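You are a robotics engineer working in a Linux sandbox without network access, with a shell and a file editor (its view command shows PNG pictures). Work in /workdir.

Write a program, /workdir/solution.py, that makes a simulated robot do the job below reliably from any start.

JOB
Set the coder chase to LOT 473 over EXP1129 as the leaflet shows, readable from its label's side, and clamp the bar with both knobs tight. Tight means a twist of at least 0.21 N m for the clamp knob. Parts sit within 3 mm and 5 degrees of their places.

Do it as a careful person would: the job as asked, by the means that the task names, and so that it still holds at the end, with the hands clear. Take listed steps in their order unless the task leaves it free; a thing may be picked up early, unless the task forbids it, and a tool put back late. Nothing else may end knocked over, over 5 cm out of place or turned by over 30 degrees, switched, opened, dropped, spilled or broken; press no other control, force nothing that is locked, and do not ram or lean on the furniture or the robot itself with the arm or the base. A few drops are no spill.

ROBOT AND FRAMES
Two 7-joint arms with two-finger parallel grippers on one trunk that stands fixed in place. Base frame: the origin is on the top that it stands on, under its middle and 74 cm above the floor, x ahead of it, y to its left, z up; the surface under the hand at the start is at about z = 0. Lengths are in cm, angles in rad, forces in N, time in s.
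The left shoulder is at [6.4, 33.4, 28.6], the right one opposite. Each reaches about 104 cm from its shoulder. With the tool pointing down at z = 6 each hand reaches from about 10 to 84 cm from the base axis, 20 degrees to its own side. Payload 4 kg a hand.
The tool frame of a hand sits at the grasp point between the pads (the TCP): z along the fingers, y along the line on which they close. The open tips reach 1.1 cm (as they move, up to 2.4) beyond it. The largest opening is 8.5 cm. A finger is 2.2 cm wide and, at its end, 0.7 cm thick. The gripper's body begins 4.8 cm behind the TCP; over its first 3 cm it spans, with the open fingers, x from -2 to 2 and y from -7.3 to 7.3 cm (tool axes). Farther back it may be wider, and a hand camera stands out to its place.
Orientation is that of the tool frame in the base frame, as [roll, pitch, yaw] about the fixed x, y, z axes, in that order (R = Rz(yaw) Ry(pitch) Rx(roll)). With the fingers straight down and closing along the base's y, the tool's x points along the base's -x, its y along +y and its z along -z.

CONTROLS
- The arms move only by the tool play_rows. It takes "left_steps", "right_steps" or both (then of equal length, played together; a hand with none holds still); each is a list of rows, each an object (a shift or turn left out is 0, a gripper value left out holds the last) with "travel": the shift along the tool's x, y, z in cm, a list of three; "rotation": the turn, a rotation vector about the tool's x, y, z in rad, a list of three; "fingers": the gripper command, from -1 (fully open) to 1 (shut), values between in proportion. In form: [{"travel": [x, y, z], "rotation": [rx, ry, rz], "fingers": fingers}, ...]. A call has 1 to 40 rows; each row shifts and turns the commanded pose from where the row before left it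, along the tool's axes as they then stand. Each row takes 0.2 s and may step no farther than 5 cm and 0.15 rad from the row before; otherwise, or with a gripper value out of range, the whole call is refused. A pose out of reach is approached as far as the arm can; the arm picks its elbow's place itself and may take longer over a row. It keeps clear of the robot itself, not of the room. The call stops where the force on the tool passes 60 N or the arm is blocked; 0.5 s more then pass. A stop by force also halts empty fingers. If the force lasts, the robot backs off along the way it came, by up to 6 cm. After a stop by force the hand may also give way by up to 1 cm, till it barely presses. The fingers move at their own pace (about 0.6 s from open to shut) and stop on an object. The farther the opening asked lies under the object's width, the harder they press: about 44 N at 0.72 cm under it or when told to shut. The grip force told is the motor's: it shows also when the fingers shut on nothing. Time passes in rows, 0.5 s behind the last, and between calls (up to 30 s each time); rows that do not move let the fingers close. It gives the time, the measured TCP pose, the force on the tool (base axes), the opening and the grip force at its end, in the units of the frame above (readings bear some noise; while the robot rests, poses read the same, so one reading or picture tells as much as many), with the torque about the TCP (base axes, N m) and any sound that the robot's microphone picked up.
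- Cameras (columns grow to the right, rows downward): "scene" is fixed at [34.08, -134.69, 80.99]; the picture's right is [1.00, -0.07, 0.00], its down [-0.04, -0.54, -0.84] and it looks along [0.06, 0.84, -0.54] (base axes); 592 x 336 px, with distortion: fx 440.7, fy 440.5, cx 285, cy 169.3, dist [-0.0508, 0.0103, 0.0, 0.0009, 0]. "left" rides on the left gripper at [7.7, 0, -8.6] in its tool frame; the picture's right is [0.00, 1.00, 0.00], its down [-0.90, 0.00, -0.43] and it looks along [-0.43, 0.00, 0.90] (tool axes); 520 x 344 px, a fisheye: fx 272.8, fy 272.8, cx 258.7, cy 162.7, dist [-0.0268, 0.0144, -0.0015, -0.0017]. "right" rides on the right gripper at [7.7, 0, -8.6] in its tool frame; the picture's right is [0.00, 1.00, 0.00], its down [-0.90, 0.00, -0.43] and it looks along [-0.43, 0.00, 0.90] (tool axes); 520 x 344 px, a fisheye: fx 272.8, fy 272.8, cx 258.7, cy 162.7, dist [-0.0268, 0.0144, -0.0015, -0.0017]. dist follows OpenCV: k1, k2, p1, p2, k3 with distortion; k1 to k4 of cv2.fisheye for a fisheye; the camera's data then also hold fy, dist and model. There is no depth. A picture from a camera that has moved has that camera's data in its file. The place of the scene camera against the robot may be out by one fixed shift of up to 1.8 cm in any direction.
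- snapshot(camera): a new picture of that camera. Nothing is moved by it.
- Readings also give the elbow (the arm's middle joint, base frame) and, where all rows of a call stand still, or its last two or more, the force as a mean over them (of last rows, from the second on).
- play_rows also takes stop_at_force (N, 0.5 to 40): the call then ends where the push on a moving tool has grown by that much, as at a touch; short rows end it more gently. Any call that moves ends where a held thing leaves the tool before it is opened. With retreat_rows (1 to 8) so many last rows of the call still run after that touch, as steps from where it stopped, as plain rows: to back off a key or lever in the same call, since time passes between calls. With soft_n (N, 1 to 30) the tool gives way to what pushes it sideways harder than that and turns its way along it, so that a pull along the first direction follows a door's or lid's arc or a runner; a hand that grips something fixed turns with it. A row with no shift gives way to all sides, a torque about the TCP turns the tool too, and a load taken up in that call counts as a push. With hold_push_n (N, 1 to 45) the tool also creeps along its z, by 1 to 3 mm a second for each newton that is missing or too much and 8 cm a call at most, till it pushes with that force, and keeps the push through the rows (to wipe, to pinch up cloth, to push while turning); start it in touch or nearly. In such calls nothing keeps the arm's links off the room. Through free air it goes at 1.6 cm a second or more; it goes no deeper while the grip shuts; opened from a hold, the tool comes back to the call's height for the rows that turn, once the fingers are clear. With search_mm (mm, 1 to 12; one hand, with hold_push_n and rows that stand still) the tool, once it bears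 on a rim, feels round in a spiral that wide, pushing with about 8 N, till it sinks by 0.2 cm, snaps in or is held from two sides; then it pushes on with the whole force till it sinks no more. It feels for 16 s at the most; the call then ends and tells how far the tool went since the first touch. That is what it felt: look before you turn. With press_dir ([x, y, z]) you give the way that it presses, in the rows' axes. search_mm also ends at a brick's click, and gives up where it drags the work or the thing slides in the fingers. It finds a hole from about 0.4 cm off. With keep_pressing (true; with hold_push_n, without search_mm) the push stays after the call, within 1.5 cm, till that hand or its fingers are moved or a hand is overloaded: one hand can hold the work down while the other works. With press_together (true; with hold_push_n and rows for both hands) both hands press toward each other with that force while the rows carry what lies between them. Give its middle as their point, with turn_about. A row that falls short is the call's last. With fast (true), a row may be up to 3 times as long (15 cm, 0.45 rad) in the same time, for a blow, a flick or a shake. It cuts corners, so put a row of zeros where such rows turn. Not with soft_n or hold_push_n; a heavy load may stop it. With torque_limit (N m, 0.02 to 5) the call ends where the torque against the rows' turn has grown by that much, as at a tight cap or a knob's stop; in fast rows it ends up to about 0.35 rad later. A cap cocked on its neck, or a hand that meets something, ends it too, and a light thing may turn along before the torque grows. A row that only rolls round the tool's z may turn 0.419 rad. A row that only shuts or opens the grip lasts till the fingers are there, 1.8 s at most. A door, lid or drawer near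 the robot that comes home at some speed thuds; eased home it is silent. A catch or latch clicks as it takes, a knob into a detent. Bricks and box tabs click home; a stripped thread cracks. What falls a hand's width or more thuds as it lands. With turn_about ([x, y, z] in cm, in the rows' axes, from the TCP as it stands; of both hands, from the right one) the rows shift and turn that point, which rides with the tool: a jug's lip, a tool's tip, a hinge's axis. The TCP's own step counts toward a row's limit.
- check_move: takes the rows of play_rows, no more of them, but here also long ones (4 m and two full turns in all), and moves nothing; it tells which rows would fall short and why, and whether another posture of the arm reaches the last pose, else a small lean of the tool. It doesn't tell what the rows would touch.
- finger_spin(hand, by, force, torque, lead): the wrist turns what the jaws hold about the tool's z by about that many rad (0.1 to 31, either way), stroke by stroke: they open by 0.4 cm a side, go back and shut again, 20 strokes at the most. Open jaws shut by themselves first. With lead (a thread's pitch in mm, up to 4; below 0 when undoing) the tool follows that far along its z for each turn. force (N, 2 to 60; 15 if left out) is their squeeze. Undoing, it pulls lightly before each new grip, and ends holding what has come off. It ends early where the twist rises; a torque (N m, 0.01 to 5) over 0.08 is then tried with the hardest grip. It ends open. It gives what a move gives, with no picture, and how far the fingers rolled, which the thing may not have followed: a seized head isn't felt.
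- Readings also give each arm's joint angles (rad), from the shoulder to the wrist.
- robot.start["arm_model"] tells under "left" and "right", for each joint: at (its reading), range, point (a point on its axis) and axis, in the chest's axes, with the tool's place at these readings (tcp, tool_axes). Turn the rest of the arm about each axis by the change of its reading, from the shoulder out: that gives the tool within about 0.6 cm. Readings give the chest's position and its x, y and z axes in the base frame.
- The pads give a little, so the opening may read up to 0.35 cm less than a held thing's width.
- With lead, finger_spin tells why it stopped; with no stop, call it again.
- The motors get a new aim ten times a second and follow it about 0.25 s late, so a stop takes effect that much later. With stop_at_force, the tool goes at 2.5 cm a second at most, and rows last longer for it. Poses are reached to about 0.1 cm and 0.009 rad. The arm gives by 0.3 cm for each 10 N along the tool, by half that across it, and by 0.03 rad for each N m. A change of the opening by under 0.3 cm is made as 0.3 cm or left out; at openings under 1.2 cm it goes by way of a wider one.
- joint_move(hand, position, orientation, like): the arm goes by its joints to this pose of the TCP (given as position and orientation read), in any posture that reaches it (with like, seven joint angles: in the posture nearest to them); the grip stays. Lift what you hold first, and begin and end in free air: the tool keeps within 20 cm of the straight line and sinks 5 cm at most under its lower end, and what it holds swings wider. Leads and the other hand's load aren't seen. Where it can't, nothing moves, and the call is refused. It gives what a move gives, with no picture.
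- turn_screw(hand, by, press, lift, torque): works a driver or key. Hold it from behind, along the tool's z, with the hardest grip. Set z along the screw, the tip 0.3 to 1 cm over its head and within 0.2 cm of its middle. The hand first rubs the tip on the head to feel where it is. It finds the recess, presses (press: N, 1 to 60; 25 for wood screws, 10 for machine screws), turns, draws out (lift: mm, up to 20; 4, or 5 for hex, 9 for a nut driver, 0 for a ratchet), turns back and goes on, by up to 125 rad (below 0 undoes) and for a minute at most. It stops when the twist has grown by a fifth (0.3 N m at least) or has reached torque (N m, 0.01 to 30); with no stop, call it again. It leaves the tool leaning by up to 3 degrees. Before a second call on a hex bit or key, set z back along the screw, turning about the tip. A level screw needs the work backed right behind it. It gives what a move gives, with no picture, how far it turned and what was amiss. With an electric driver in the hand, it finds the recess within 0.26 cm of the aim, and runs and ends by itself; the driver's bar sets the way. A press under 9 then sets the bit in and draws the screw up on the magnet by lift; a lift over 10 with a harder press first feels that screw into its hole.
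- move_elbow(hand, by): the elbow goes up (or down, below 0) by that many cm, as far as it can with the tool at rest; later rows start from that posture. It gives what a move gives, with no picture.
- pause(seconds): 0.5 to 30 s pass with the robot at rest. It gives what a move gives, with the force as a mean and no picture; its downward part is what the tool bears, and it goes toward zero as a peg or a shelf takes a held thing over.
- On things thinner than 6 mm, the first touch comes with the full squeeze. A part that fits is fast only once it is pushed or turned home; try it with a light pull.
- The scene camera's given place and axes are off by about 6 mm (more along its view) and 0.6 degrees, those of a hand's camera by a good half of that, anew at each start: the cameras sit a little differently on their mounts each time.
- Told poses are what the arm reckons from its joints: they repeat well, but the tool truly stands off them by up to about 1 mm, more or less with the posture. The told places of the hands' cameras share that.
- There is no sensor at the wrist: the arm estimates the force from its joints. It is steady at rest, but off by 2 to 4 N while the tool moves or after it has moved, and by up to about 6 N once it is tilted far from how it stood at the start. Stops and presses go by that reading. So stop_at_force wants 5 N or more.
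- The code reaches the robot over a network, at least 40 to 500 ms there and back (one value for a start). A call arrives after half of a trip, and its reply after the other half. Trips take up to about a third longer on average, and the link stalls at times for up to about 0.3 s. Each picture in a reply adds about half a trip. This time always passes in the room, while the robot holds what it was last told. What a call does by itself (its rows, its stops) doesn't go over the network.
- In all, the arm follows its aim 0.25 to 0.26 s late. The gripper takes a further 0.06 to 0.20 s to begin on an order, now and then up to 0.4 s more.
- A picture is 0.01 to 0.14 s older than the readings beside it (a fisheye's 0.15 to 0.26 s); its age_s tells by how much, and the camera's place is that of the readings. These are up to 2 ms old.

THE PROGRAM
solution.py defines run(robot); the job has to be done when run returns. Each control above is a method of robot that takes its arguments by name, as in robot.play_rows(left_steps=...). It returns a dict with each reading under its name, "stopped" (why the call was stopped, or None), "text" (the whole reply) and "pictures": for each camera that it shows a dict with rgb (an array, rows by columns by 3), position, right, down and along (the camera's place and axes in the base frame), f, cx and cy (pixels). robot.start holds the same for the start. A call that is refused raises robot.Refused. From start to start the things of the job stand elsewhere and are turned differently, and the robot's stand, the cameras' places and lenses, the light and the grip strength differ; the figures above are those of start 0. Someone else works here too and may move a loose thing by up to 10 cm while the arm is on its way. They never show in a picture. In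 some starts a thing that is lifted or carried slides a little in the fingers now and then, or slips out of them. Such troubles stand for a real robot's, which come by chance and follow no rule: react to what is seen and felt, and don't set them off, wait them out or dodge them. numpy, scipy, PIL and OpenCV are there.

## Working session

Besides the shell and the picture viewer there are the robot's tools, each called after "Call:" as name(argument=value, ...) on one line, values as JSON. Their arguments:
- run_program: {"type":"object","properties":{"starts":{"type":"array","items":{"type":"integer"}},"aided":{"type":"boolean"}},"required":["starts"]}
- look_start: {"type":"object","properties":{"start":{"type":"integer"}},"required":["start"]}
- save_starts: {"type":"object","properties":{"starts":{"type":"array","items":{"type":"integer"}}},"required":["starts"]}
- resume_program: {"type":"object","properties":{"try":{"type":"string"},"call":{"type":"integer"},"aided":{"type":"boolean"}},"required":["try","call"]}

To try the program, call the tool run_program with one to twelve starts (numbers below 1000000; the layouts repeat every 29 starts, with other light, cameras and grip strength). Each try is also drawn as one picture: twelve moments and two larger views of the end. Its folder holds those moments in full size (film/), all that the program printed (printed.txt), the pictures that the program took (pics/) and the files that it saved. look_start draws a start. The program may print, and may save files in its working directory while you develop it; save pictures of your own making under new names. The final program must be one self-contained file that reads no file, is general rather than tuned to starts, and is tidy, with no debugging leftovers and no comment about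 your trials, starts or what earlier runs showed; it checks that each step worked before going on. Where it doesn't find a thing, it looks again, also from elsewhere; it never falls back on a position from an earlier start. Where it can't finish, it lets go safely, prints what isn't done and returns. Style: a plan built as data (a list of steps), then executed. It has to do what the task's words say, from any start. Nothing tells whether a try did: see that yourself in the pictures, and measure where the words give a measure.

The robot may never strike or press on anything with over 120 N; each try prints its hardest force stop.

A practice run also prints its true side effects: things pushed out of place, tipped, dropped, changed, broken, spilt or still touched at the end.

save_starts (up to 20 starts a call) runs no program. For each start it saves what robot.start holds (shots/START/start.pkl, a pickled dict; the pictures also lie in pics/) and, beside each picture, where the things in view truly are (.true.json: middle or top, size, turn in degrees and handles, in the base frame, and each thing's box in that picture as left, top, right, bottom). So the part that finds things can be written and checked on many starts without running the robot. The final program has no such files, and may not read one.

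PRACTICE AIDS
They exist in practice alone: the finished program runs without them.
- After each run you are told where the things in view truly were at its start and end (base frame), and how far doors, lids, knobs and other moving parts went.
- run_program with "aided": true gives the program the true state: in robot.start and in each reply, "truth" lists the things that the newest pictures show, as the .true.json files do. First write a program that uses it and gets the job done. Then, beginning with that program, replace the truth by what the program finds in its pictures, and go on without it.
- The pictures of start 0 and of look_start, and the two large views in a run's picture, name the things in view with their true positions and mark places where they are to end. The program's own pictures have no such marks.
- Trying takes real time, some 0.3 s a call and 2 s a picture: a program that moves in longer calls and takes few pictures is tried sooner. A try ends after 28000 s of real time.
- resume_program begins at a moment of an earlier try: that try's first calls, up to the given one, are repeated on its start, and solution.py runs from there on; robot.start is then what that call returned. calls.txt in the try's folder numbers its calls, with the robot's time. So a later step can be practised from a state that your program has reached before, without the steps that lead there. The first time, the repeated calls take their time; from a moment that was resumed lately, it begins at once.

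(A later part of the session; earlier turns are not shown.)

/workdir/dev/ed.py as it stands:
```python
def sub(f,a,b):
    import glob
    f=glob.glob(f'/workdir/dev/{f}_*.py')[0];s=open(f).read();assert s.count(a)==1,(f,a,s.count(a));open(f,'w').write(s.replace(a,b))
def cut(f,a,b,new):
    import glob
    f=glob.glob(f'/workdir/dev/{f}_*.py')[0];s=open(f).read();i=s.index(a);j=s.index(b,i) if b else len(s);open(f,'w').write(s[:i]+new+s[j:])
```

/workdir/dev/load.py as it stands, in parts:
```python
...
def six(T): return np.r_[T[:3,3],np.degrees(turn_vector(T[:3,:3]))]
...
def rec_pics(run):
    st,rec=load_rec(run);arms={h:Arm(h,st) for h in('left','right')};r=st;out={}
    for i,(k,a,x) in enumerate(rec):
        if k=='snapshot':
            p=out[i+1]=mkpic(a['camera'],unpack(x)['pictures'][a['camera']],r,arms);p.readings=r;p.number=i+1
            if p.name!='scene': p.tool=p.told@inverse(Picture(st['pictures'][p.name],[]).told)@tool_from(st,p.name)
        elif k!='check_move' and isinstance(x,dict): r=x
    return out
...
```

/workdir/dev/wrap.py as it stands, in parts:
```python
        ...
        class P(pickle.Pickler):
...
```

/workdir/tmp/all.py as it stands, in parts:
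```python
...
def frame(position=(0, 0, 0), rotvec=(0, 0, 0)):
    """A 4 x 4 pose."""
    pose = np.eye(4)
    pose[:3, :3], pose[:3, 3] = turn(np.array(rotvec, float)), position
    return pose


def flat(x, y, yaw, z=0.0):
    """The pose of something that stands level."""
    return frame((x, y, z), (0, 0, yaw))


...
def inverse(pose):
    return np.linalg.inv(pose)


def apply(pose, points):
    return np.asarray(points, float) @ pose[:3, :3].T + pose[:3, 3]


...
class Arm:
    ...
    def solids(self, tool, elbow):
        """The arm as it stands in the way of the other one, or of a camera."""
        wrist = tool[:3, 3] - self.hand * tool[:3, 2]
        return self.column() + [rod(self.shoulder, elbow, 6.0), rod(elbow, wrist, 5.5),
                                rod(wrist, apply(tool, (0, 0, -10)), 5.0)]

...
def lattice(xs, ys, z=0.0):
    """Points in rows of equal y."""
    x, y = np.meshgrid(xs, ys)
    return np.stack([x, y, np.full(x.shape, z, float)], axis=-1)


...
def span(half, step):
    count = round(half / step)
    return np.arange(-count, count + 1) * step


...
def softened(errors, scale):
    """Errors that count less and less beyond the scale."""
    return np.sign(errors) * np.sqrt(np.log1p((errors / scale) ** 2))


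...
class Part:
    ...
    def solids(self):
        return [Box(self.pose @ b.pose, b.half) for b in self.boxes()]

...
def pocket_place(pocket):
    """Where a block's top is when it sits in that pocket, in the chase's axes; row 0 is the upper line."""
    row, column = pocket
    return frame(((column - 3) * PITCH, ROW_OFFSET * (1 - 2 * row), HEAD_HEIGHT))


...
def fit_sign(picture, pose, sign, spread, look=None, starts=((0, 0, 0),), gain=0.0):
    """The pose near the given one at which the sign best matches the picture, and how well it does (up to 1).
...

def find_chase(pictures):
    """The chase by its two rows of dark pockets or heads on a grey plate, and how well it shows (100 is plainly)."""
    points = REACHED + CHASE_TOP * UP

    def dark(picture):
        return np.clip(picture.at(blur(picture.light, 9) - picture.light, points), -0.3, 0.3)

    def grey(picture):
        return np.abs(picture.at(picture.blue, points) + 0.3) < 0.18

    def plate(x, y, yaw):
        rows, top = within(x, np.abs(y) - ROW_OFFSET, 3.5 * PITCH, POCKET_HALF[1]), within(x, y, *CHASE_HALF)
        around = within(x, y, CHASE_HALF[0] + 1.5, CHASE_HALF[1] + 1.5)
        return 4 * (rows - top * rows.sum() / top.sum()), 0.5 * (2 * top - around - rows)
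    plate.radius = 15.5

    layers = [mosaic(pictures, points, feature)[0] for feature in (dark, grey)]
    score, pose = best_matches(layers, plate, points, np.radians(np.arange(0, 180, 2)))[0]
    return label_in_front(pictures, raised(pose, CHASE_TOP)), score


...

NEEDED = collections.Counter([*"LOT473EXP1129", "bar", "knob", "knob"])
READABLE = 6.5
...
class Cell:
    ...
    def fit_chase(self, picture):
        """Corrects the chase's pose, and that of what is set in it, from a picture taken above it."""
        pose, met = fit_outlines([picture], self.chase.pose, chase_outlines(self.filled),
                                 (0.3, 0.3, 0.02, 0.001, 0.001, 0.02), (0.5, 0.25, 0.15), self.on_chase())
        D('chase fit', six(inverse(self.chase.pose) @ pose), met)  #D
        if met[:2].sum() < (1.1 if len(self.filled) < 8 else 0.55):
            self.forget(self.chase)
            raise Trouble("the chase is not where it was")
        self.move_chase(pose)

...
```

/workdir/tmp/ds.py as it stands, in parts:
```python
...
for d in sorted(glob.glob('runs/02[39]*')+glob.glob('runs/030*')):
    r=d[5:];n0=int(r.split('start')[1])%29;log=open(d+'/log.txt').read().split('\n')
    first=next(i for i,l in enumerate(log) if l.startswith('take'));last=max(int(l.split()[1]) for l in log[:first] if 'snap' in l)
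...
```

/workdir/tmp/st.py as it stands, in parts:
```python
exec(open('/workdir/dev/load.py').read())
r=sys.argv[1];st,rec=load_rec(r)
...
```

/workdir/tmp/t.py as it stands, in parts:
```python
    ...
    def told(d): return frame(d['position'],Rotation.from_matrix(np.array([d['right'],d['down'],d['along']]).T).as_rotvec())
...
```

```bash
cd /workdir; cat > tmp/e.py <<'EOF'
exec(open('/workdir/dev/ed.py').read())
sub('p5','def find_chase(pictures):','''def fit_type(picture, pose, filled):
    """The chase's pose as the signs of the type in it show it, or None where too few of them show."""
    starts, places, shown = lattice(span(0.6, 0.2), span(0.6, 0.2)).reshape(-1, 3), [], []
    for pocket, part in filled.items():
        fit, match = fit_sign(picture, pose @ pocket_place(pocket), part.sign, (0.3, 0.3, 0, 0, 0, 0.03), starts=starts)
        if match > 0.88:
            places.append(pocket_place(pocket)[:3, 3])
            shown.append(fit[:3, 3])
    D('  signs', len(shown))  #D
    if len(shown) < 3:
        return None

    def errors(values):
        return np.r_[softened((apply(pose @ flat(*values), places) - shown).ravel() / 0.06, 1.5), values[2] / 0.01]

    return pose @ flat(*least_squares(errors, np.zeros(3)).x)


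def find_chase(pictures):''')
EOF
python3 tmp/e.py; cat > tmp/sg.py <<'EOF'
exec(open('/workdir/dev/load.py').read())
N=[0]
def D(*a):
    if a[0]=='  signs': N[0]=a[1]
SIG=dict(zip([(0,c) for c in(0,1,2,4,5,6)]+[(1,c) for c in range(7)],"LOT473EXP1129"));A=[]
for d in sorted(glob.glob('runs/03[01]*')):
    r=d[5:];log=open(d+'/log.txt').read().split('\n');P=rec_pics(r);M={};step=0;out=[]
    for l in log:
        if l.startswith('mount '):
            v,c=eval('['+l[l.index('['):l.rindex(']')+1].replace('] [','],[')+']');M[l.split()[1]]=frame(v[:3],np.radians(v[3:]));C=frame(c[:3],np.radians(c[3:]))
        if l.startswith('====='): step=int(l.split()[1])
        if ' snap ' in l: n=int(l.split()[1])
        if l.startswith('chase fit') and step>=14:
            p=P[n];p.pose=p.told@M[p.name];filled={k:Part('type',C@pocket_place(k),s) for k,s in SIG.items()}
            p.blockers+=Part('chase',C).solids()[1:]
            if step>14: p.blockers+=Part('bar',C@frame((0,0,2.5))).solids()
            if step>15: p.blockers+=Part('knob',C@frame((-10.2,0,5.1))).solids()
            if step>16: p.blockers+=Part('knob',C@frame((10.2,0,5.1))).solids()
            t=time.time();q=fit_type(p,C@flat(.3,-.2,.005),filled);t=time.time()-t
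            if q is None: out.append(f'{step}:{N[0]} none');continue
            e=six(inverse(C)@q);x=10.2*(0,-1,1,-1,1)[step-14];s=(inverse(C)@q@frame((x,0,0)))[:2,3]-(x,0);A.append([*s,e[5]]);out.append(f'{step}:{N[0]} {s[0]:.2f},{s[1]:.2f},{e[5]:.1f}')
    print(r[4:],' | '.join(out),flush=True)
print(np.std(A,axis=0),t)
EOF
python3 tmp/sg.py
```

```text
start64 14:6 0.02,0.02,0.2 | 15:9 0.01,-0.11,0.2 | 16:8 -0.03,0.12,0.0 | 17:6 0.00,-0.00,0.1 | 18:13 -0.05,0.10,-0.1
start66 14:3 0.02,0.03,0.3 | 15:9 0.08,0.00,0.2 | 16:3 -0.08,-0.03,0.2 | 17:6 0.01,-0.04,0.2 | 18:13 0.13,-0.03,-0.3
start69 14:2 none | 15:9 0.01,-0.09,0.1 | 16:5 -0.10,0.06,0.0 | 17:6 -0.01,-0.08,0.2 | 18:11 -0.12,0.07,-0.1
start70 14:3 0.05,-0.00,0.3 | 15:9 0.04,-0.05,0.2 | 16:13 0.03,0.02,0.0 | 17:9 0.06,-0.05,0.2 | 18:8 -0.08,0.04,0.2
start71 14:3 0.02,-0.07,0.4 | 15:8 0.00,-0.15,0.4 | 16:9 -0.02,0.01,0.3 | 17:7 -0.02,-0.06,0.3 | 18:13 0.06,-0.04,0.2
start72 14:1 none | 15:8 0.04,-0.06,0.2 | 16:11 0.02,0.19,0.1 | 17:6 -0.00,0.09,0.2 | 18:11 -0.05,0.15,0.1
start73 
start75 14:4 -0.12,0.05,0.2 | 15:7 -0.15,-0.01,0.2 | 16:9 -0.19,0.08,0.0 | 17:6 -0.13,-0.05,0.2 | 18:13 -0.22,0.04,0.1
start77 14:2 none | 15:7 0.07,0.05,-0.3 | 16:9 0.14,0.10,-0.3 | 17:6 0.06,0.01,-0.1 | 18:10 0.03,0.01,-0.6
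start80 
start102 14:2 none | 15:6 -0.09,0.11,0.2 | 16:3 -0.06,0.11,0.3 | 17:6 -0.07,-0.02,0.2 | 18:13 -0.15,0.22,0.2
start80 14:2 none | 15:10 0.16,0.02,-0.1 | 16:2 none | 17:6 -0.04,0.03,0.2 | 18:13 -0.03,0.04,-0.8
start81 14:5 -0.03,0.14,0.1 | 15:6 0.03,-0.04,0.2 | 16:3 -0.07,0.11,0.3 | 17:6 -0.02,0.07,0.3 | 18:13 -0.15,0.04,0.0
start83 14:2 none | 15:13 0.04,0.09,0.0 | 16:9 -0.09,0.09,-0.0 | 17:6 0.02,-0.07,0.0 | 18:13 -0.16,0.09,-0.1
start84 14:1 none | 15:10 0.06,-0.04,0.1 | 16:3 0.16,-0.00,0.3 | 17:6 0.12,-0.06,0.1 | 18:10 0.02,-0.03,-0.4
start85 14:2 none | 15:8 -0.01,-0.09,-0.1 | 16:8 -0.01,0.03,0.1 | 17:6 -0.03,-0.05,0.1 | 18:12 -0.06,0.00,-0.2
start86 14:1 none | 15:2 none | 16:10 -0.02,0.08,0.1 | 17:8 0.01,-0.07,0.1 | 18:11 -0.03,-0.03,0.3
start87 14:3 -0.09,-0.04,0.3 | 15:9 -0.10,-0.11,0.1 | 16:7 -0.17,-0.02,0.1 | 17:7 -0.09,-0.12,0.1 | 18:13 -0.17,-0.11,-0.0
start91 14:3 0.17,-0.05,0.3 | 15:8 0.08,-0.14,0.2 | 16:9 0.00,-0.15,0.1 | 17:7 0.07,-0.12,0.4 | 18:13 -0.03,-0.11,-0.2
[0.08 0.08 0.22] 0.23321294784545898
```

```bash
cd /workdir; wc -l dev/p*.py; cat dev/p0_head.py dev/p1_geom.py dev/p2_arm.py
```

```text
    18 dev/p0_head.py
   125 dev/p1_geom.py
   136 dev/p2_arm.py
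   292 dev/p3_picture.py
    78 dev/p4_room.py
   401 dev/p5_parts.py
   255 dev/p6_hand.py
   214 dev/p7_cell.py
   233 dev/p8_grips.py
   405 dev/p9_job.py
  2157 total
"""Set the coder chase to LOT 473 over EXP1129 and clamp the bar with both knobs.

Lengths are in cm, angles in rad, forces in N.  The job is the list PLAN at the end of this file.
"""
import collections
import contextlib
import copy
import heapq
import itertools
import math
from dataclasses import dataclass, field

import cv2
import numpy as np
from scipy.ndimage import map_coordinates
from scipy.optimize import least_squares, minimize
from scipy.spatial.transform import Rotation

# ---------------------------------------------------------------- geometry

UP = np.array([0.0, 0.0, 1.0])


class Trouble(Exception):
    """A step did not work out."""


class Declined(Trouble):
    """The robot refused a call."""


def wrap(angle):
    return (angle + math.pi) % (2 * math.pi) - math.pi


def turn(rotvec):
    return Rotation.from_rotvec(rotvec).as_matrix()


def turn_vector(matrix):
    return Rotation.from_matrix(matrix).as_rotvec()


def frame(position=(0, 0, 0), rotvec=(0, 0, 0)):
    """A 4 x 4 pose."""
    pose = np.eye(4)
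    pose[:3, :3], pose[:3, 3] = turn(np.array(rotvec, float)), position
    return pose


def flat(x, y, yaw, z=0.0):
    """The pose of something that stands level."""
    return frame((x, y, z), (0, 0, yaw))


def yaw_of(pose):
    return math.atan2(pose[1, 0], pose[0, 0])


def inverse(pose):
    return np.linalg.inv(pose)


def apply(pose, points):
    return np.asarray(points, float) @ pose[:3, :3].T + pose[:3, 3]


def shifted(pose, shift):
    """The pose moved along the base axes."""
    return frame(shift) @ pose


def raised(pose, height):
    return shifted(pose, (0, 0, height))


def apart(a, b):
    """Distance and angle between two poses."""
    return np.linalg.norm(a[:3, 3] - b[:3, 3]), np.linalg.norm(turn_vector(a[:3, :3].T @ b[:3, :3]))


def between(a, b, share):
    """The pose part of the straight way from a to b."""
    step = inverse(a) @ b
    return a @ frame(step[:3, 3] * share, turn_vector(step[:3, :3]) * share)


def pointing_down(x, y, z, yaw, lean=0.0):
    """A tool pose with the camera toward yaw, leaning about the line on which the fingers close."""
    return flat(x, y, yaw, z) @ frame(rotvec=(math.pi, 0, 0)) @ frame(rotvec=(0, lean, 0))


@dataclass
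class Box:
    pose: np.ndarray
    half: np.ndarray

    def grown(self, margin):
        return Box(self.pose, self.half + margin)

    def distance(self, points):
        beyond = np.abs((points - self.pose[:3, 3]) @ self.pose[:3, :3]) - self.half
        return np.linalg.norm(np.maximum(beyond, 0), axis=-1) + np.minimum(beyond.max(axis=-1), 0)

    def hides(self, eye, points):
        """Whether the box lies between the eye and each point."""
        start = (eye - self.pose[:3, 3]) @ self.pose[:3, :3]
        way = (points - eye) @ self.pose[:3, :3]
        way = np.where(np.abs(way) < 1e-9, 1e-9, way)
        a, b = (-self.half - start) / way, (self.half - start) / way
        enter, leave = np.minimum(a, b).max(axis=-1), np.maximum(a, b).min(axis=-1)
        return (enter < leave) & (enter < 0.998) & (leave > 0)


def box(pose, low, high):
    """A box between two corners that are given in the axes of pose."""
    low, high = np.array(low, float), np.array(high, float)
    return Box(pose @ frame((low + high) / 2), (high - low) / 2)


@dataclass
class Rod:
    a: np.ndarray
    b: np.ndarray
    radius: float

    def distance(self, points):
        way = self.b - self.a
        share = np.clip((points - self.a) @ way / max(way @ way, 1e-9), 0, 1)
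        return np.linalg.norm(points - self.a - share[..., None] * way, axis=-1) - self.radius

    def hides(self, eye, points):
        sight, way, gap = points - eye, self.b - self.a, eye - self.a
        ss, sw, sg = (sight * sight).sum(-1), sight @ way, sight @ gap
        share = np.clip((ss * (way @ gap) - sw * sg) / np.maximum(ss * (way @ way) - sw * sw, 1e-9), 0, 1)
        along = np.clip((sw * share - sg) / ss, 0, 1)
        return self.distance(eye + along[..., None] * sight) < 0


def rod(a, b, radius):
    return Rod(np.array(a, float), np.array(b, float), radius)


# ---------------------------------------------------------------- the robot's body

FULL_OPENING = 8.5
MAST = [rod((0, 0, 9), (-16, 0, 74), 2.3), rod((-16, 0, 74), (-16, 0, 92), 3.0),
        rod((0, 0, 0), (0, 0, 4), 4.6), box(np.eye(4), (-11.5, -3.2, 8.5), (-3, 3.2, 13)),
        box(np.eye(4), (-4, -2.7, 8.7), (7.7, 2.7, 10.6))]
PALM = np.array([(0, 0, -9.5, 4.1), (0, 0, -13, 4.1), (0, 0, -17, 4.1), (0, 0, -21, 4.1), (0, 0, -26, 4.6),
                 (7.7, 0, -10.2, 2.4), (4.8, 0, -12, 1.6), (-4.4, 0, -11.5, 2.3),
                 (5.6, -3, -17, 2.3), (5.6, 0, -17, 2.3), (5.6, 3, -17, 2.3)])
JOINT_MARGINS = (0.1, 0.1, 0, 0.015, 0.1, 0.08, 0.1)
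LEVERS = np.array([70, 70, 40, 55, 20, 35, 14])


def tip_reach(opening):
    """How far the finger tips stand beyond the TCP: they swing forward as they close."""
    return math.sqrt(5.712 ** 2 - (min(opening, FULL_OPENING) / 2 - 0.49) ** 2) - 3.24


def hand_balls(opening):
    """Balls (x, y, z, radius) in the tool's axes that cover the hand."""
    tip, half, balls = tip_reach(opening), opening / 2, []
    for side in (-1, 1):
        balls += [(x, side * (half + 0.35), tip - back, 0.4) for x in (-0.75, 0, 0.75) for back in (0.4, 1.1)]
        balls += [(x, side * (half + 0.6), tip - 2.3, 0.8) for x in (-0.45, 0.45)]
        balls += [(0, side * (half + 1.2), tip - 4.6, 1.7), (0, side * (0.55 * half + 3.0), -5.5, 2.0)]
    return np.vstack([balls, PALM])


def finger_boxes(tool, opening):
    """What the fingers and their links cover in the hand's own pictures."""
    tip, half, boxes = tip_reach(opening), opening / 2, [box(tool, (-2.2, -4.5, -9), (2.2, 4.5, -4.6))]
    for side in (-1, 1):
        for width, inner, outer, near, far in ((1.2, -0.05, 0.9, 0.1, -1.5), (1.2, -0.05, 1.5, -1.5, -3.9),
                                               (2.0, -0.2, 3.6, -3.4, -9)):
            low, high = sorted((side * (half + inner), side * (half + outer)))
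            boxes.append(box(tool, (-width, low, tip + far), (width, high, tip + near)))
    return boxes


class Arm:
    """The links and joints of one arm."""

    def __init__(self, name, start):
        model = start["arm_model"][name]
        points, axes = np.array(model["point"]), np.array(model["axis"])
        tcp = np.array(model["tcp"])
        for j, angle in enumerate(model["at"]):
            back = turn(-axes[j] / np.linalg.norm(axes[j]) * angle)
            points[j + 1:] = (points[j + 1:] - points[j]) @ back.T + points[j]
            axes[j + 1:] = axes[j + 1:] @ back.T
            tcp = back @ (tcp - points[j]) + points[j]
        self.name = name
        self.signs = np.sign(axes.sum(axis=1))
        self.limits = np.array(model["range"])
        self.shoulder = np.array([*points[0, :2], points[1, 2]]) + start["chest position"]
        self.upper, self.fore = points[3, 2] - points[1, 2], points[5, 2] - points[3, 2]
        self.hand = tcp[2] - points[5, 2]

    def posture(self, tools):
        """The joint angles, with the elbow straight above the line from shoulder to wrist, for an array of poses."""
        way = tools[:, :3, 3] - self.hand * tools[:, :3, 2] - self.shoulder
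        length, out = np.linalg.norm(way, axis=1), np.hypot(way[:, 0], way[:, 1])
        bend = (length ** 2 - self.upper ** 2 - self.fore ** 2) / (2 * self.upper * self.fore)
        q = np.zeros((len(tools), 7))
        q[:, 0], q[:, 3] = np.arctan2(way[:, 1], way[:, 0]), np.arccos(np.clip(bend, -1, 1))
        q[:, 1] = np.arctan2(out, way[:, 2]) - np.arctan2(self.fore * np.sin(q[:, 3]),
                                                          self.upper + self.fore * np.cos(q[:, 3]))
        forearm = Rotation.from_euler("ZY", np.c_[q[:, 0], q[:, 1] + q[:, 3]]).as_matrix()
        rest = forearm.transpose(0, 2, 1) @ tools[:, :3, :3] * (-1, -1, 1)
        side = np.where(rest[:, 0, 2] < 0, -1, 1)
        q[:, 4] = np.arctan2(side * rest[:, 1, 2], side * rest[:, 0, 2])
        q[:, 5] = side * np.arccos(np.clip(rest[:, 2, 2], -1, 1))
        q[:, 6] = np.arctan2(side * rest[:, 2, 1], -side * rest[:, 2, 0])
        return q * self.signs

    def links(self, postures):
        """The tool poses, elbows and wrists for an array of joint angles."""
        q = postures * self.signs
        upper = Rotation.from_euler("ZYZ", q[:, :3]).as_matrix()
        fore = upper @ Rotation.from_rotvec(q[:, 3:4] * (0, 1, 0)).as_matrix()
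        elbows = self.shoulder + self.upper * upper[:, :, 2]
        wrists = elbows + self.fore * fore[:, :, 2]
        tools = np.tile(np.eye(4), (len(q), 1, 1))
        tools[:, :3, :3] = fore @ Rotation.from_euler("ZYZ", q[:, 4:]).as_matrix() * (-1, -1, 1)
        tools[:, :3, 3] = wrists + self.hand * tools[:, :3, 2]
        return tools, elbows, wrists

    def room(self, postures):
        """How far each posture keeps from the ends of the joints and from a stretched arm."""
        room = np.minimum(postures - self.limits[:, 0], self.limits[:, 1] - postures) - JOINT_MARGINS
        return np.minimum(room.min(axis=1), postures[:, 3] - 0.25)

    def link_balls(self, elbows, wrists):
        """Centres and radii of the balls that cover the upper arm and the forearm."""
        shares = np.linspace(0, 1, 7)[None, :, None]
        upper = self.shoulder + (elbows[:, None] - self.shoulder) * shares[:, 2:]
        fore = elbows[:, None] + (wrists - elbows)[:, None] * shares[:, 1:]
        return np.concatenate([upper, fore], axis=1), np.array([6, 6, 6, 6.5, 7, 6, 5.5, 5, 5, 5, 5.5])

    def column(self):
        return [rod((*self.shoulder[:2], 0), self.shoulder - 12 * UP, 4.8),
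                rod(self.shoulder - 10 * UP, self.shoulder, 6.0)]

    def solids(self, tool, elbow):
        """The arm as it stands in the way of the other one, or of a camera."""
        wrist = tool[:3, 3] - self.hand * tool[:3, 2]
        return self.column() + [rod(self.shoulder, elbow, 6.0), rod(elbow, wrist, 5.5),
                                rod(wrist, apply(tool, (0, 0, -10)), 5.0)]

    def polar(self, tool):
        """A tool pose as the wrist's bearing, distance and height, the hand's spin and its tilt."""
        way = tool[:3, 3] - self.hand * tool[:3, 2] - self.shoulder
        bearing = math.atan2(way[1], way[0])
        axes = turn(-bearing * UP) @ tool[:3, :3]
        pivot = np.cross(-UP, axes[:, 2])
        tilt = pivot * math.acos(np.clip(-axes[2, 2], -1, 1)) / max(np.linalg.norm(pivot), 1e-9)
        return np.array([bearing, math.hypot(*way[:2]), way[2], yaw_of(turn(-tilt) @ axes), *tilt[:2]])

    def from_polar(self, values):
        """The tool poses for an array of polar values."""
        bearing, out, height, spin = values[:, :4].T
        zero = np.zeros(len(values))
        axes = (Rotation.from_rotvec(np.c_[zero, zero, bearing]) * Rotation.from_rotvec(np.c_[values[:, 4:], zero])
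                * Rotation.from_rotvec(np.c_[zero, zero, spin])).as_matrix() * (1, -1, -1)
        tools = np.tile(np.eye(4), (len(values), 1, 1))
        tools[:, :3, :3] = axes
        tools[:, :3, 3] = (self.shoulder + np.c_[out * np.cos(bearing), out * np.sin(bearing), height]
                           + self.hand * axes[:, :, 2])
        return tools


def sweep(a, b):
    """Postures, close together, on the joints' straight way from a to b."""
    return np.linspace(a, b, int(np.linalg.norm((b - a) * LEVERS) / 2) + 2)
```

```bash
cd /workdir; cat dev/p3_picture.py dev/p4_room.py
```

```text
# ---------------------------------------------------------------- pictures


class Picture:
    """A picture with its camera, and the solids that are known to stand in its view."""

    def __init__(self, data, blockers, tint=None):
        axes = np.array([data["right"], data["down"], data["along"]], float).T
        self.told = frame(data["position"], Rotation.from_matrix(axes).as_rotvec())
        self.pose = self.told
        self.focal, self.centre = np.array([data["f"], data["fy"]]), np.array([data["cx"], data["cy"]])
        self.lens, self.fisheye = np.array(data["dist"], float), data["model"] == "fisheye"
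        self.blockers = list(blockers)
        self.rgb = data["rgb"].astype(np.float32)
        logs = np.log(cv2.GaussianBlur(self.rgb, (0, 0), 0.7) + 6)
        blue, light = logs[..., 2] - logs[..., 0], logs[..., 1]
        self.tint = self.bench_tint(blue, light) if tint is None else tint
        bench = (np.abs(blue - self.tint) < 0.07) & (light > 3.9)
        self.level = np.median(light[bench]) if bench.mean() > 0.02 else np.percentile(light, 65)
        # Both are zero on the bench's blue top, whatever the light and the camera's colour cast.
        self.blue, self.light = blue - self.tint, light - self.level

    @staticmethod
    def bench_tint(blue, light):
        values = blue[(light > 3.9) & (blue < 1.0)]
        tint = np.percentile(values, 90)
        for _ in range(5):
            tint = np.median(values[np.abs(values - tint) <= 0.1])
        return tint

    @property
    def eye(self):
        return self.pose[:3, 3]

    def project(self, points, pose=None):
        pose = self.pose if pose is None else pose
        local = (points - pose[:3, 3]) @ pose[:3, :3]
        side, k = np.hypot(local[..., 0], local[..., 1]) + 1e-9, self.lens
        if self.fisheye:
            angle = np.arctan2(side, local[..., 2])
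            radius = angle * np.polyval([k[3], k[2], k[1], k[0], 1], np.minimum(angle, 1.3) ** 2)
        else:
            slope = side / np.maximum(local[..., 2], 1e-3)
            radius = slope * np.polyval([k[4], k[1], k[0], 1], np.minimum(slope, 1.5) ** 2)
        return self.centre + self.focal * local[..., :2] * (radius / side)[..., None]

    def inside(self, pixels, border=3):
        size = np.array(self.rgb.shape[1::-1])
        within = ((pixels > border) & (pixels < size - 1 - border)).all(axis=-1)
        return within & (np.linalg.norm(pixels - self.centre, axis=-1) < 1.05 * self.focal[0])

    def sees(self, points, also=()):
        seen = self.inside(self.project(points))
        for solid in (*self.blockers, *also):
            seen[seen] = ~solid.hides(self.eye, points[seen])
        return seen

    def sample(self, image, pixels):
        grid = pixels.astype(np.float32).reshape(-1, pixels.shape[-2], 2)
        values = cv2.remap(image, grid, None, cv2.INTER_LINEAR, borderMode=cv2.BORDER_REPLICATE)
        return values.reshape(pixels.shape[:-1] + image.shape[2:])

    def at(self, image, points):
        return self.sample(image, self.project(points))

    def exactly(self, image, points):
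        """Like at, but smooth down to the least shift of the points."""
        return map_coordinates(image, np.moveaxis(self.project(points), -1, 0)[::-1], float, order=1, mode="nearest")

    def sharpness(self, points):
        """Pixels to the centimetre on a level face, along its most foreshortened way."""
        way = self.eye - points
        return self.focal[0] * way[..., 2] / (way * way).sum(axis=-1)


def lattice(xs, ys, z=0.0):
    """Points in rows of equal y."""
    x, y = np.meshgrid(xs, ys)
    return np.stack([x, y, np.full(x.shape, z, float)], axis=-1)


def lattice_index(points, spots):
    """Rows and columns of the lattice points nearest to the spots."""
    index = np.round((spots - points[0, 0])[..., 1::-1] / (points[0, 1, 0] - points[0, 0, 0])).astype(int)
    return tuple(np.clip(index, 0, np.array(points.shape[:2]) - 1).T)


def span(half, step):
    count = round(half / step)
    return np.arange(-count, count + 1) * step


def blur(image, sigma):
    return cv2.GaussianBlur(np.asarray(image, np.float32), (0, 0), sigma)


def best_matches(layers, pattern, points, yaws, count=1, gap=6.0):
    """Where a pattern, turned by any of the yaws, answers most to maps that lie over a lattice of points.

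    pattern(x, y) gives one weight for each map.  The result is a list of (score, pose), best first.
    """
    step = points[0, 1, 0] - points[0, 0, 0]
    local = lattice(span(pattern.radius, step), span(pattern.radius, step))
    best, best_yaw = np.full(points.shape[:2], -np.inf), np.zeros(points.shape[:2])
    for yaw in yaws:
        x, y, _ = np.moveaxis(local @ turn(yaw * UP), -1, 0)
        weights = [np.asarray(w, np.float32) for w in pattern(x, y, yaw)]
        score = sum(cv2.filter2D(np.asarray(layer, np.float32), -1, w, borderType=cv2.BORDER_CONSTANT)
                    for layer, w in zip(layers, weights)) * step ** 2
        best_yaw[score > best] = yaw
        best = np.maximum(best, score)
    found = []
    for _ in range(count):
        index = np.unravel_index(best.argmax(), best.shape)
        found.append((best[index], flat(*points[index][:2], best_yaw[index])))
        best[np.linalg.norm(points - points[index], axis=-1) < gap] = -np.inf
    return found


def within(x, y, half_x, half_y, soft=0.25):
    """1 inside a rectangle about the origin, 0 outside, with a soft rim."""
    return np.clip((half_x - np.abs(x)) / soft + 0.5, 0, 1) * np.clip((half_y - np.abs(y)) / soft + 0.5, 0, 1)


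def bench_shows(picture, points):
    """Whether the picture has the bench's colour at each point."""
    return (np.abs(picture.at(picture.blue, points)) < 0.12) & (picture.at(picture.light, points) > -0.7)


def mosaic(pictures, points, feature, also=()):
    """The mean of feature(picture) over the pictures that see each point, weighted by their sharpness."""
    total, weight = 0.0, 0.0
    for picture in pictures:
        share = picture.sees(points, also) * np.maximum(picture.sharpness(points), 0) ** 2
        total, weight = total + share * feature(picture), weight + share
    return total / (weight + 1.0), np.sqrt(weight)


@dataclass
class Outline:
    """Points on a thing's edges, each with the way along its edge and the way in which a picture's value rises."""
    channel: str
    points: np.ndarray
    along: np.ndarray
    rising: np.ndarray
    least: float
    rim: bool = False
    either: bool = False

    @staticmethod
    def of(channel, sides, step, least, sign=1, rim=False):
        """From sides (a, b) that go anticlockwise round an area; sign is 1 where the value is higher outside.

        With sign 0 it may be higher on either side.  Of a rim, only the sides count behind which the camera sees the bench.
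        """
        points, along = [], []
        for a, b in np.array(sides, float):
            length = np.linalg.norm(b - a)
            count = max(1, round(length / step))
            points += [a + (b - a) * (i + 0.5) / count for i in range(count)]
            along += [(b - a) / length] * count
        rising = (sign or 1) * np.cross(along, UP)
        return Outline(channel, np.array(points), np.array(along), rising, least, rim, not sign)


def rectangle(x, y, z, half_x, half_y, trim=0.25):
    """Its four sides, without the corners."""
    corners = np.array([(x - half_x, y - half_y, z), (x + half_x, y - half_y, z),
                        (x + half_x, y + half_y, z), (x - half_x, y + half_y, z)])
    sides = []
    for a, b in zip(corners, np.roll(corners, -1, axis=0)):
        cut = trim * (b - a) / np.linalg.norm(b - a)
        sides.append((a + cut, b - cut))
    return sides


def circle(x, y, z, radius, count=16):
    corners = [(x + radius * math.cos(a), y + radius * math.sin(a), z) for a in np.linspace(0, 2 * math.pi, count + 1)]
    return list(zip(corners, corners[1:]))


@dataclass
class Sighting:
    """Where a picture shows the points of an outline; only the place across each edge counts."""
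    picture: Picture
    points: np.ndarray
    pixels: np.ndarray
    across: np.ndarray
    sought: int

    def errors(self, pose, camera=None):
        return ((self.picture.project(apply(pose, self.points), camera) - self.pixels) * self.across).sum(axis=1)


def sight(picture, pose, outline, reach, own=()):
    """Looks for each point of the outline up to reach from where it should show."""
    seen = picture.sees(apply(pose, outline.points), [Box(pose @ b.pose, b.half) for b in own])
    if outline.rim:
        seen &= ((apply(inverse(pose), picture.eye) - outline.points) * np.cross(outline.along, UP)).sum(axis=1) < 0
    points = outline.points[seen]
    if not len(points):
        return Sighting(picture, points, np.zeros((0, 2)), np.zeros((0, 2)), 0)
    pixels = picture.project(apply(pose, points))
    along, rising = (picture.project(apply(pose, points + 0.1 * way[seen])) - pixels
                     for way in (outline.along, outline.rising))
    along /= np.linalg.norm(along, axis=1, keepdims=True)
    across = along[:, ::-1] * (1, -1)
    scale = (across * rising).sum(axis=1)
    across *= np.sign(scale)[:, None]
    reaches = np.maximum(np.abs(scale) * 10 * reach, 1.5)[:, None]
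    offsets = span(reaches.max() + 1.5, 0.25)
    line = pixels[:, None] + across[:, None] * offsets[:, None]
    image = getattr(picture, outline.channel)
    profile = sum(picture.sample(image, line + along[:, None] * s) for s in (-1, 0, 1)) / 3
    slope = np.gradient(cv2.GaussianBlur(profile, (9, 1), 2.0), axis=1) * 4
    slope = np.abs(slope) if outline.either else slope
    peak = (slope > np.roll(slope, 1, 1)) & (slope >= np.roll(slope, -1, 1)) & (np.abs(offsets) <= reaches)
    worth = np.where(peak & (slope > outline.least), slope * (1 - 0.6 * (offsets / reaches) ** 2), 0)
    rows = np.flatnonzero(worth.max(axis=1) > 0)
    columns = worth[rows].argmax(axis=1)
    before, top, after = (slope[rows, columns + k] for k in (-1, 0, 1))
    found = offsets[columns] + 0.125 * (before - after) / (before - 2 * top + after)
    return Sighting(picture, points[rows], pixels[rows] + across[rows] * found[:, None], across[rows], len(points))


def nudged(pose, values):
    return pose @ frame(values[:3], values[3:6])


def best_fit(errors, spread, starts, weight):
    """The six values that make the errors least, sought from the best of some shifts; each counts in its spread."""
    start = min((np.r_[shift / (spread[:3] + 1e-9), 0, 0, 0] for shift in starts),
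                key=lambda values: np.linalg.norm(errors(values)))
    return least_squares(lambda v: np.concatenate([v - 10, weight * errors(v - 10)]), start + 10, diff_step=0.002,
                         max_nfev=25).x - 10


def softened(errors, scale):
    """Errors that count less and less beyond the scale."""
    return np.sign(errors) * np.sqrt(np.log1p((errors / scale) ** 2))


def fit_outlines(pictures, pose, outlines, spread, reaches, own=()):
    """The pose at which the outlines best meet the pictures' edges, and the share of each outline that does.

    spread says how far the pose may be off along and about its own axes.
    """
    spread, values = np.array(spread, float), np.zeros(6)
    for reach in reaches:
        groups = [[sight(p, nudged(pose, values * spread), outline, reach, own) for p in pictures]
                  for outline in outlines]

        def errors(v):
            moved = nudged(pose, v * spread)
            return np.concatenate([v] + [softened(s.errors(moved), max(4 * reach, 0.7)) for g in groups for s in g])
        values = least_squares(errors, values, max_nfev=15).x
    pose = nudged(pose, values * spread)
    met = [sum((np.abs(s.errors(pose)) < max(4 * reaches[-1], 1.0)).sum() for s in group)
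           / max(sum(s.sought for s in group), 8) for group in groups]
    return pose, np.array(met)


def fit_mount(pictures, pose, outlines, own):
    """How a camera truly sits on its mount, from its pictures of one thing that stands on the bench.

    The result is the camera's correction, the thing's pose and the least share of its outlines that a picture meets.
    The arm may be a little off its told pose in each picture.
    """
    spread = np.array([(0.4, 0.4, 0.4, 0.008, 0.008, 0.008), (1, 1, 0.03, 0.002, 0.002, 0.05)]
                      + [(0.06, 0.06, 0.06, 0.002, 0.002, 0.002)] * len(pictures))

    def poses(values):
        mount, moved, *offs = (nudged(np.eye(4), row) for row in values.reshape(-1, 6) * spread)
        return mount, pose @ moved, [picture.told @ off @ mount for picture, off in zip(pictures, offs)]

    def misses(values):
        _, thing, cameras = poses(values)
        return [np.concatenate([s.errors(thing, camera) for s in group]) for group, camera in zip(groups, cameras)]

    values = np.zeros(spread.size)
    for reach in (0.9, 0.6, 0.35, 0.2, 0.15):
        _, thing, cameras = poses(values)
        for picture, camera in zip(pictures, cameras):
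            picture.pose = camera
        groups = [[sight(picture, thing, outline, reach, own) for outline in outlines] for picture in pictures]
        values = least_squares(lambda v: np.r_[v, softened(np.concatenate(misses(v)), max(4 * reach, 0.6))], values,
                               max_nfev=15).x
    met = [(np.abs(miss) < 1).sum() / max(sum(s.sought for s in group), 8)
           for miss, group in zip(misses(values), groups)]
    return *poses(values)[:2], min(met)


# ---------------------------------------------------------------- the bench and what stands on it for good

REACHED = lattice(np.arange(-25, 100, 0.5), np.arange(-95, 95, 0.5))
SHEET_WIDTH, SHEET_HEIGHT, SHEET_LEAN, WALL_BEHIND = 42.0, 31.3, math.radians(29), 19.0
TRAY_HALF, TRAY_TOP = (7.5, 5.3), 2.7


def sheet_of(leaflet):
    """The leaflet's sheet: x along its foot, y up its face."""
    return leaflet @ frame(rotvec=(math.pi / 2 - SHEET_LEAN, 0, 0))


def leaflet_solids(leaflet):
    """The sheet and its prop."""
    half = SHEET_WIDTH / 2 + 0.4
    return [box(sheet_of(leaflet), (-half, -0.4, -1.5), (half, SHEET_HEIGHT, 0.4)),
            box(leaflet, (-half, 0, -1), (half, WALL_BEHIND, 0.5)), box(leaflet, (-half, 9, 0), (half, WALL_BEHIND, 14))]


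def find_wall(pictures, leaflet):
    """The back of the bench, where its blue top ends behind the leaflet."""
    sides = [((55, 0, 0), (24, 0, 0)), ((-24, 0, 0), (-55, 0, 0))]
    wall, _ = fit_outlines(pictures, leaflet @ frame((0, WALL_BEHIND, 0)), [Outline.of("blue", sides, 2, 0.02, -1)],
                           (0, 3, 0, 0, 0, 0.1), (8, 4, 2))
    return wall


def find_leaflet(pictures):
    """The leaflet by its foot, a pale edge of its width on the blue top, and by the printed sheet above that."""
    def slope(picture, axis):
        paleness = np.clip(-picture.at(picture.blue, REACHED), 0.1, 0.3) * (picture.at(picture.light, REACHED) > -0.4)
        return np.gradient(blur(paleness, 1.2), axis=axis)

    def foot(x, y, yaw):
        along = 3 * within(x, y, SHEET_WIDTH / 2, 1.0) - 2 * within(x, y, SHEET_WIDTH / 2 + 8, 1.0)
        beside = within(np.abs(x) - SHEET_WIDTH / 2 - 5, y - 5, 3, 3) - 0.5 * within(x, y - 4, SHEET_WIDTH / 2, 2)
        return -math.sin(yaw) * along, math.cos(yaw) * along, 0.04 * beside
    foot.radius = SHEET_WIDTH / 2 + 10

    def printed(leaflet):
        face = apply(sheet_of(leaflet), lattice(span(19.5, 0.75), np.arange(1.5, 27, 0.75)))
        paper, seen = mosaic(pictures, face, lambda p: p.at(p.blue, face) < -0.2)
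        ink, _ = mosaic(pictures, face, lambda p: p.at(np.abs(p.light - blur(p.light, 3)), face) > 0.1)
        return paper[seen > 2].mean() * min(ink[seen > 2].mean() / 0.15, 1) if (seen > 2).mean() > 0.3 else 0

    lean, half = sheet_of(np.eye(4)), SHEET_WIDTH / 2
    outlines = []
    for side in (((-half, 0, 0), (half, 0, 0)), ((half, 1, 0), (half, 16, 0)), ((-half, 16, 0), (-half, 1, 0))):
        level = Outline.of("blue", [side], 1.5, 0.04)
        outlines.append(Outline("blue", *(apply(lean, v) for v in (level.points, level.along, level.rising)), 0.04))
    layers = [mosaic(pictures, REACHED, lambda p: slope(p, axis))[0] for axis in (1, 0)]
    layers.append(mosaic(pictures, REACHED, lambda p: bench_shows(p, REACHED))[0] > 0.15)
    best, leaflet = 0.1, None
    for _, pose in best_matches(layers, foot, REACHED, np.radians(np.arange(0, 360, 2)), count=30):
        if printed(pose) > 0.6:
            pose, met = fit_outlines(pictures, pose, outlines, (5, 2, 0, 0, 0, 0.1), (6, 3, 1.5))
            score = printed(pose) * met[0] * (met[1] + met[2]) / 2
            if score > best:
                best, leaflet = score, pose
    D('leaflet', best)  #D
    return leaflet


def find_trays(pictures):
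    """The wooden trays, which hold spare type that is to be left alone."""
    points = REACHED + TRAY_TOP * UP

    def wood(picture):
        return (picture.at(picture.blue, points) < -0.6) & (picture.at(picture.light, points) > -1.0)

    def board(x, y, yaw):
        return [2 * within(x, y, *TRAY_HALF) - within(x, y, TRAY_HALF[0] + 1.5, TRAY_HALF[1] + 1.5)]
    board.radius = 12

    found = best_matches([mosaic(pictures, points, wood)[0]], board, points, np.radians(np.arange(0, 180, 2)), 4, 12)
    return [pose for score, pose in found if score > 55]
```

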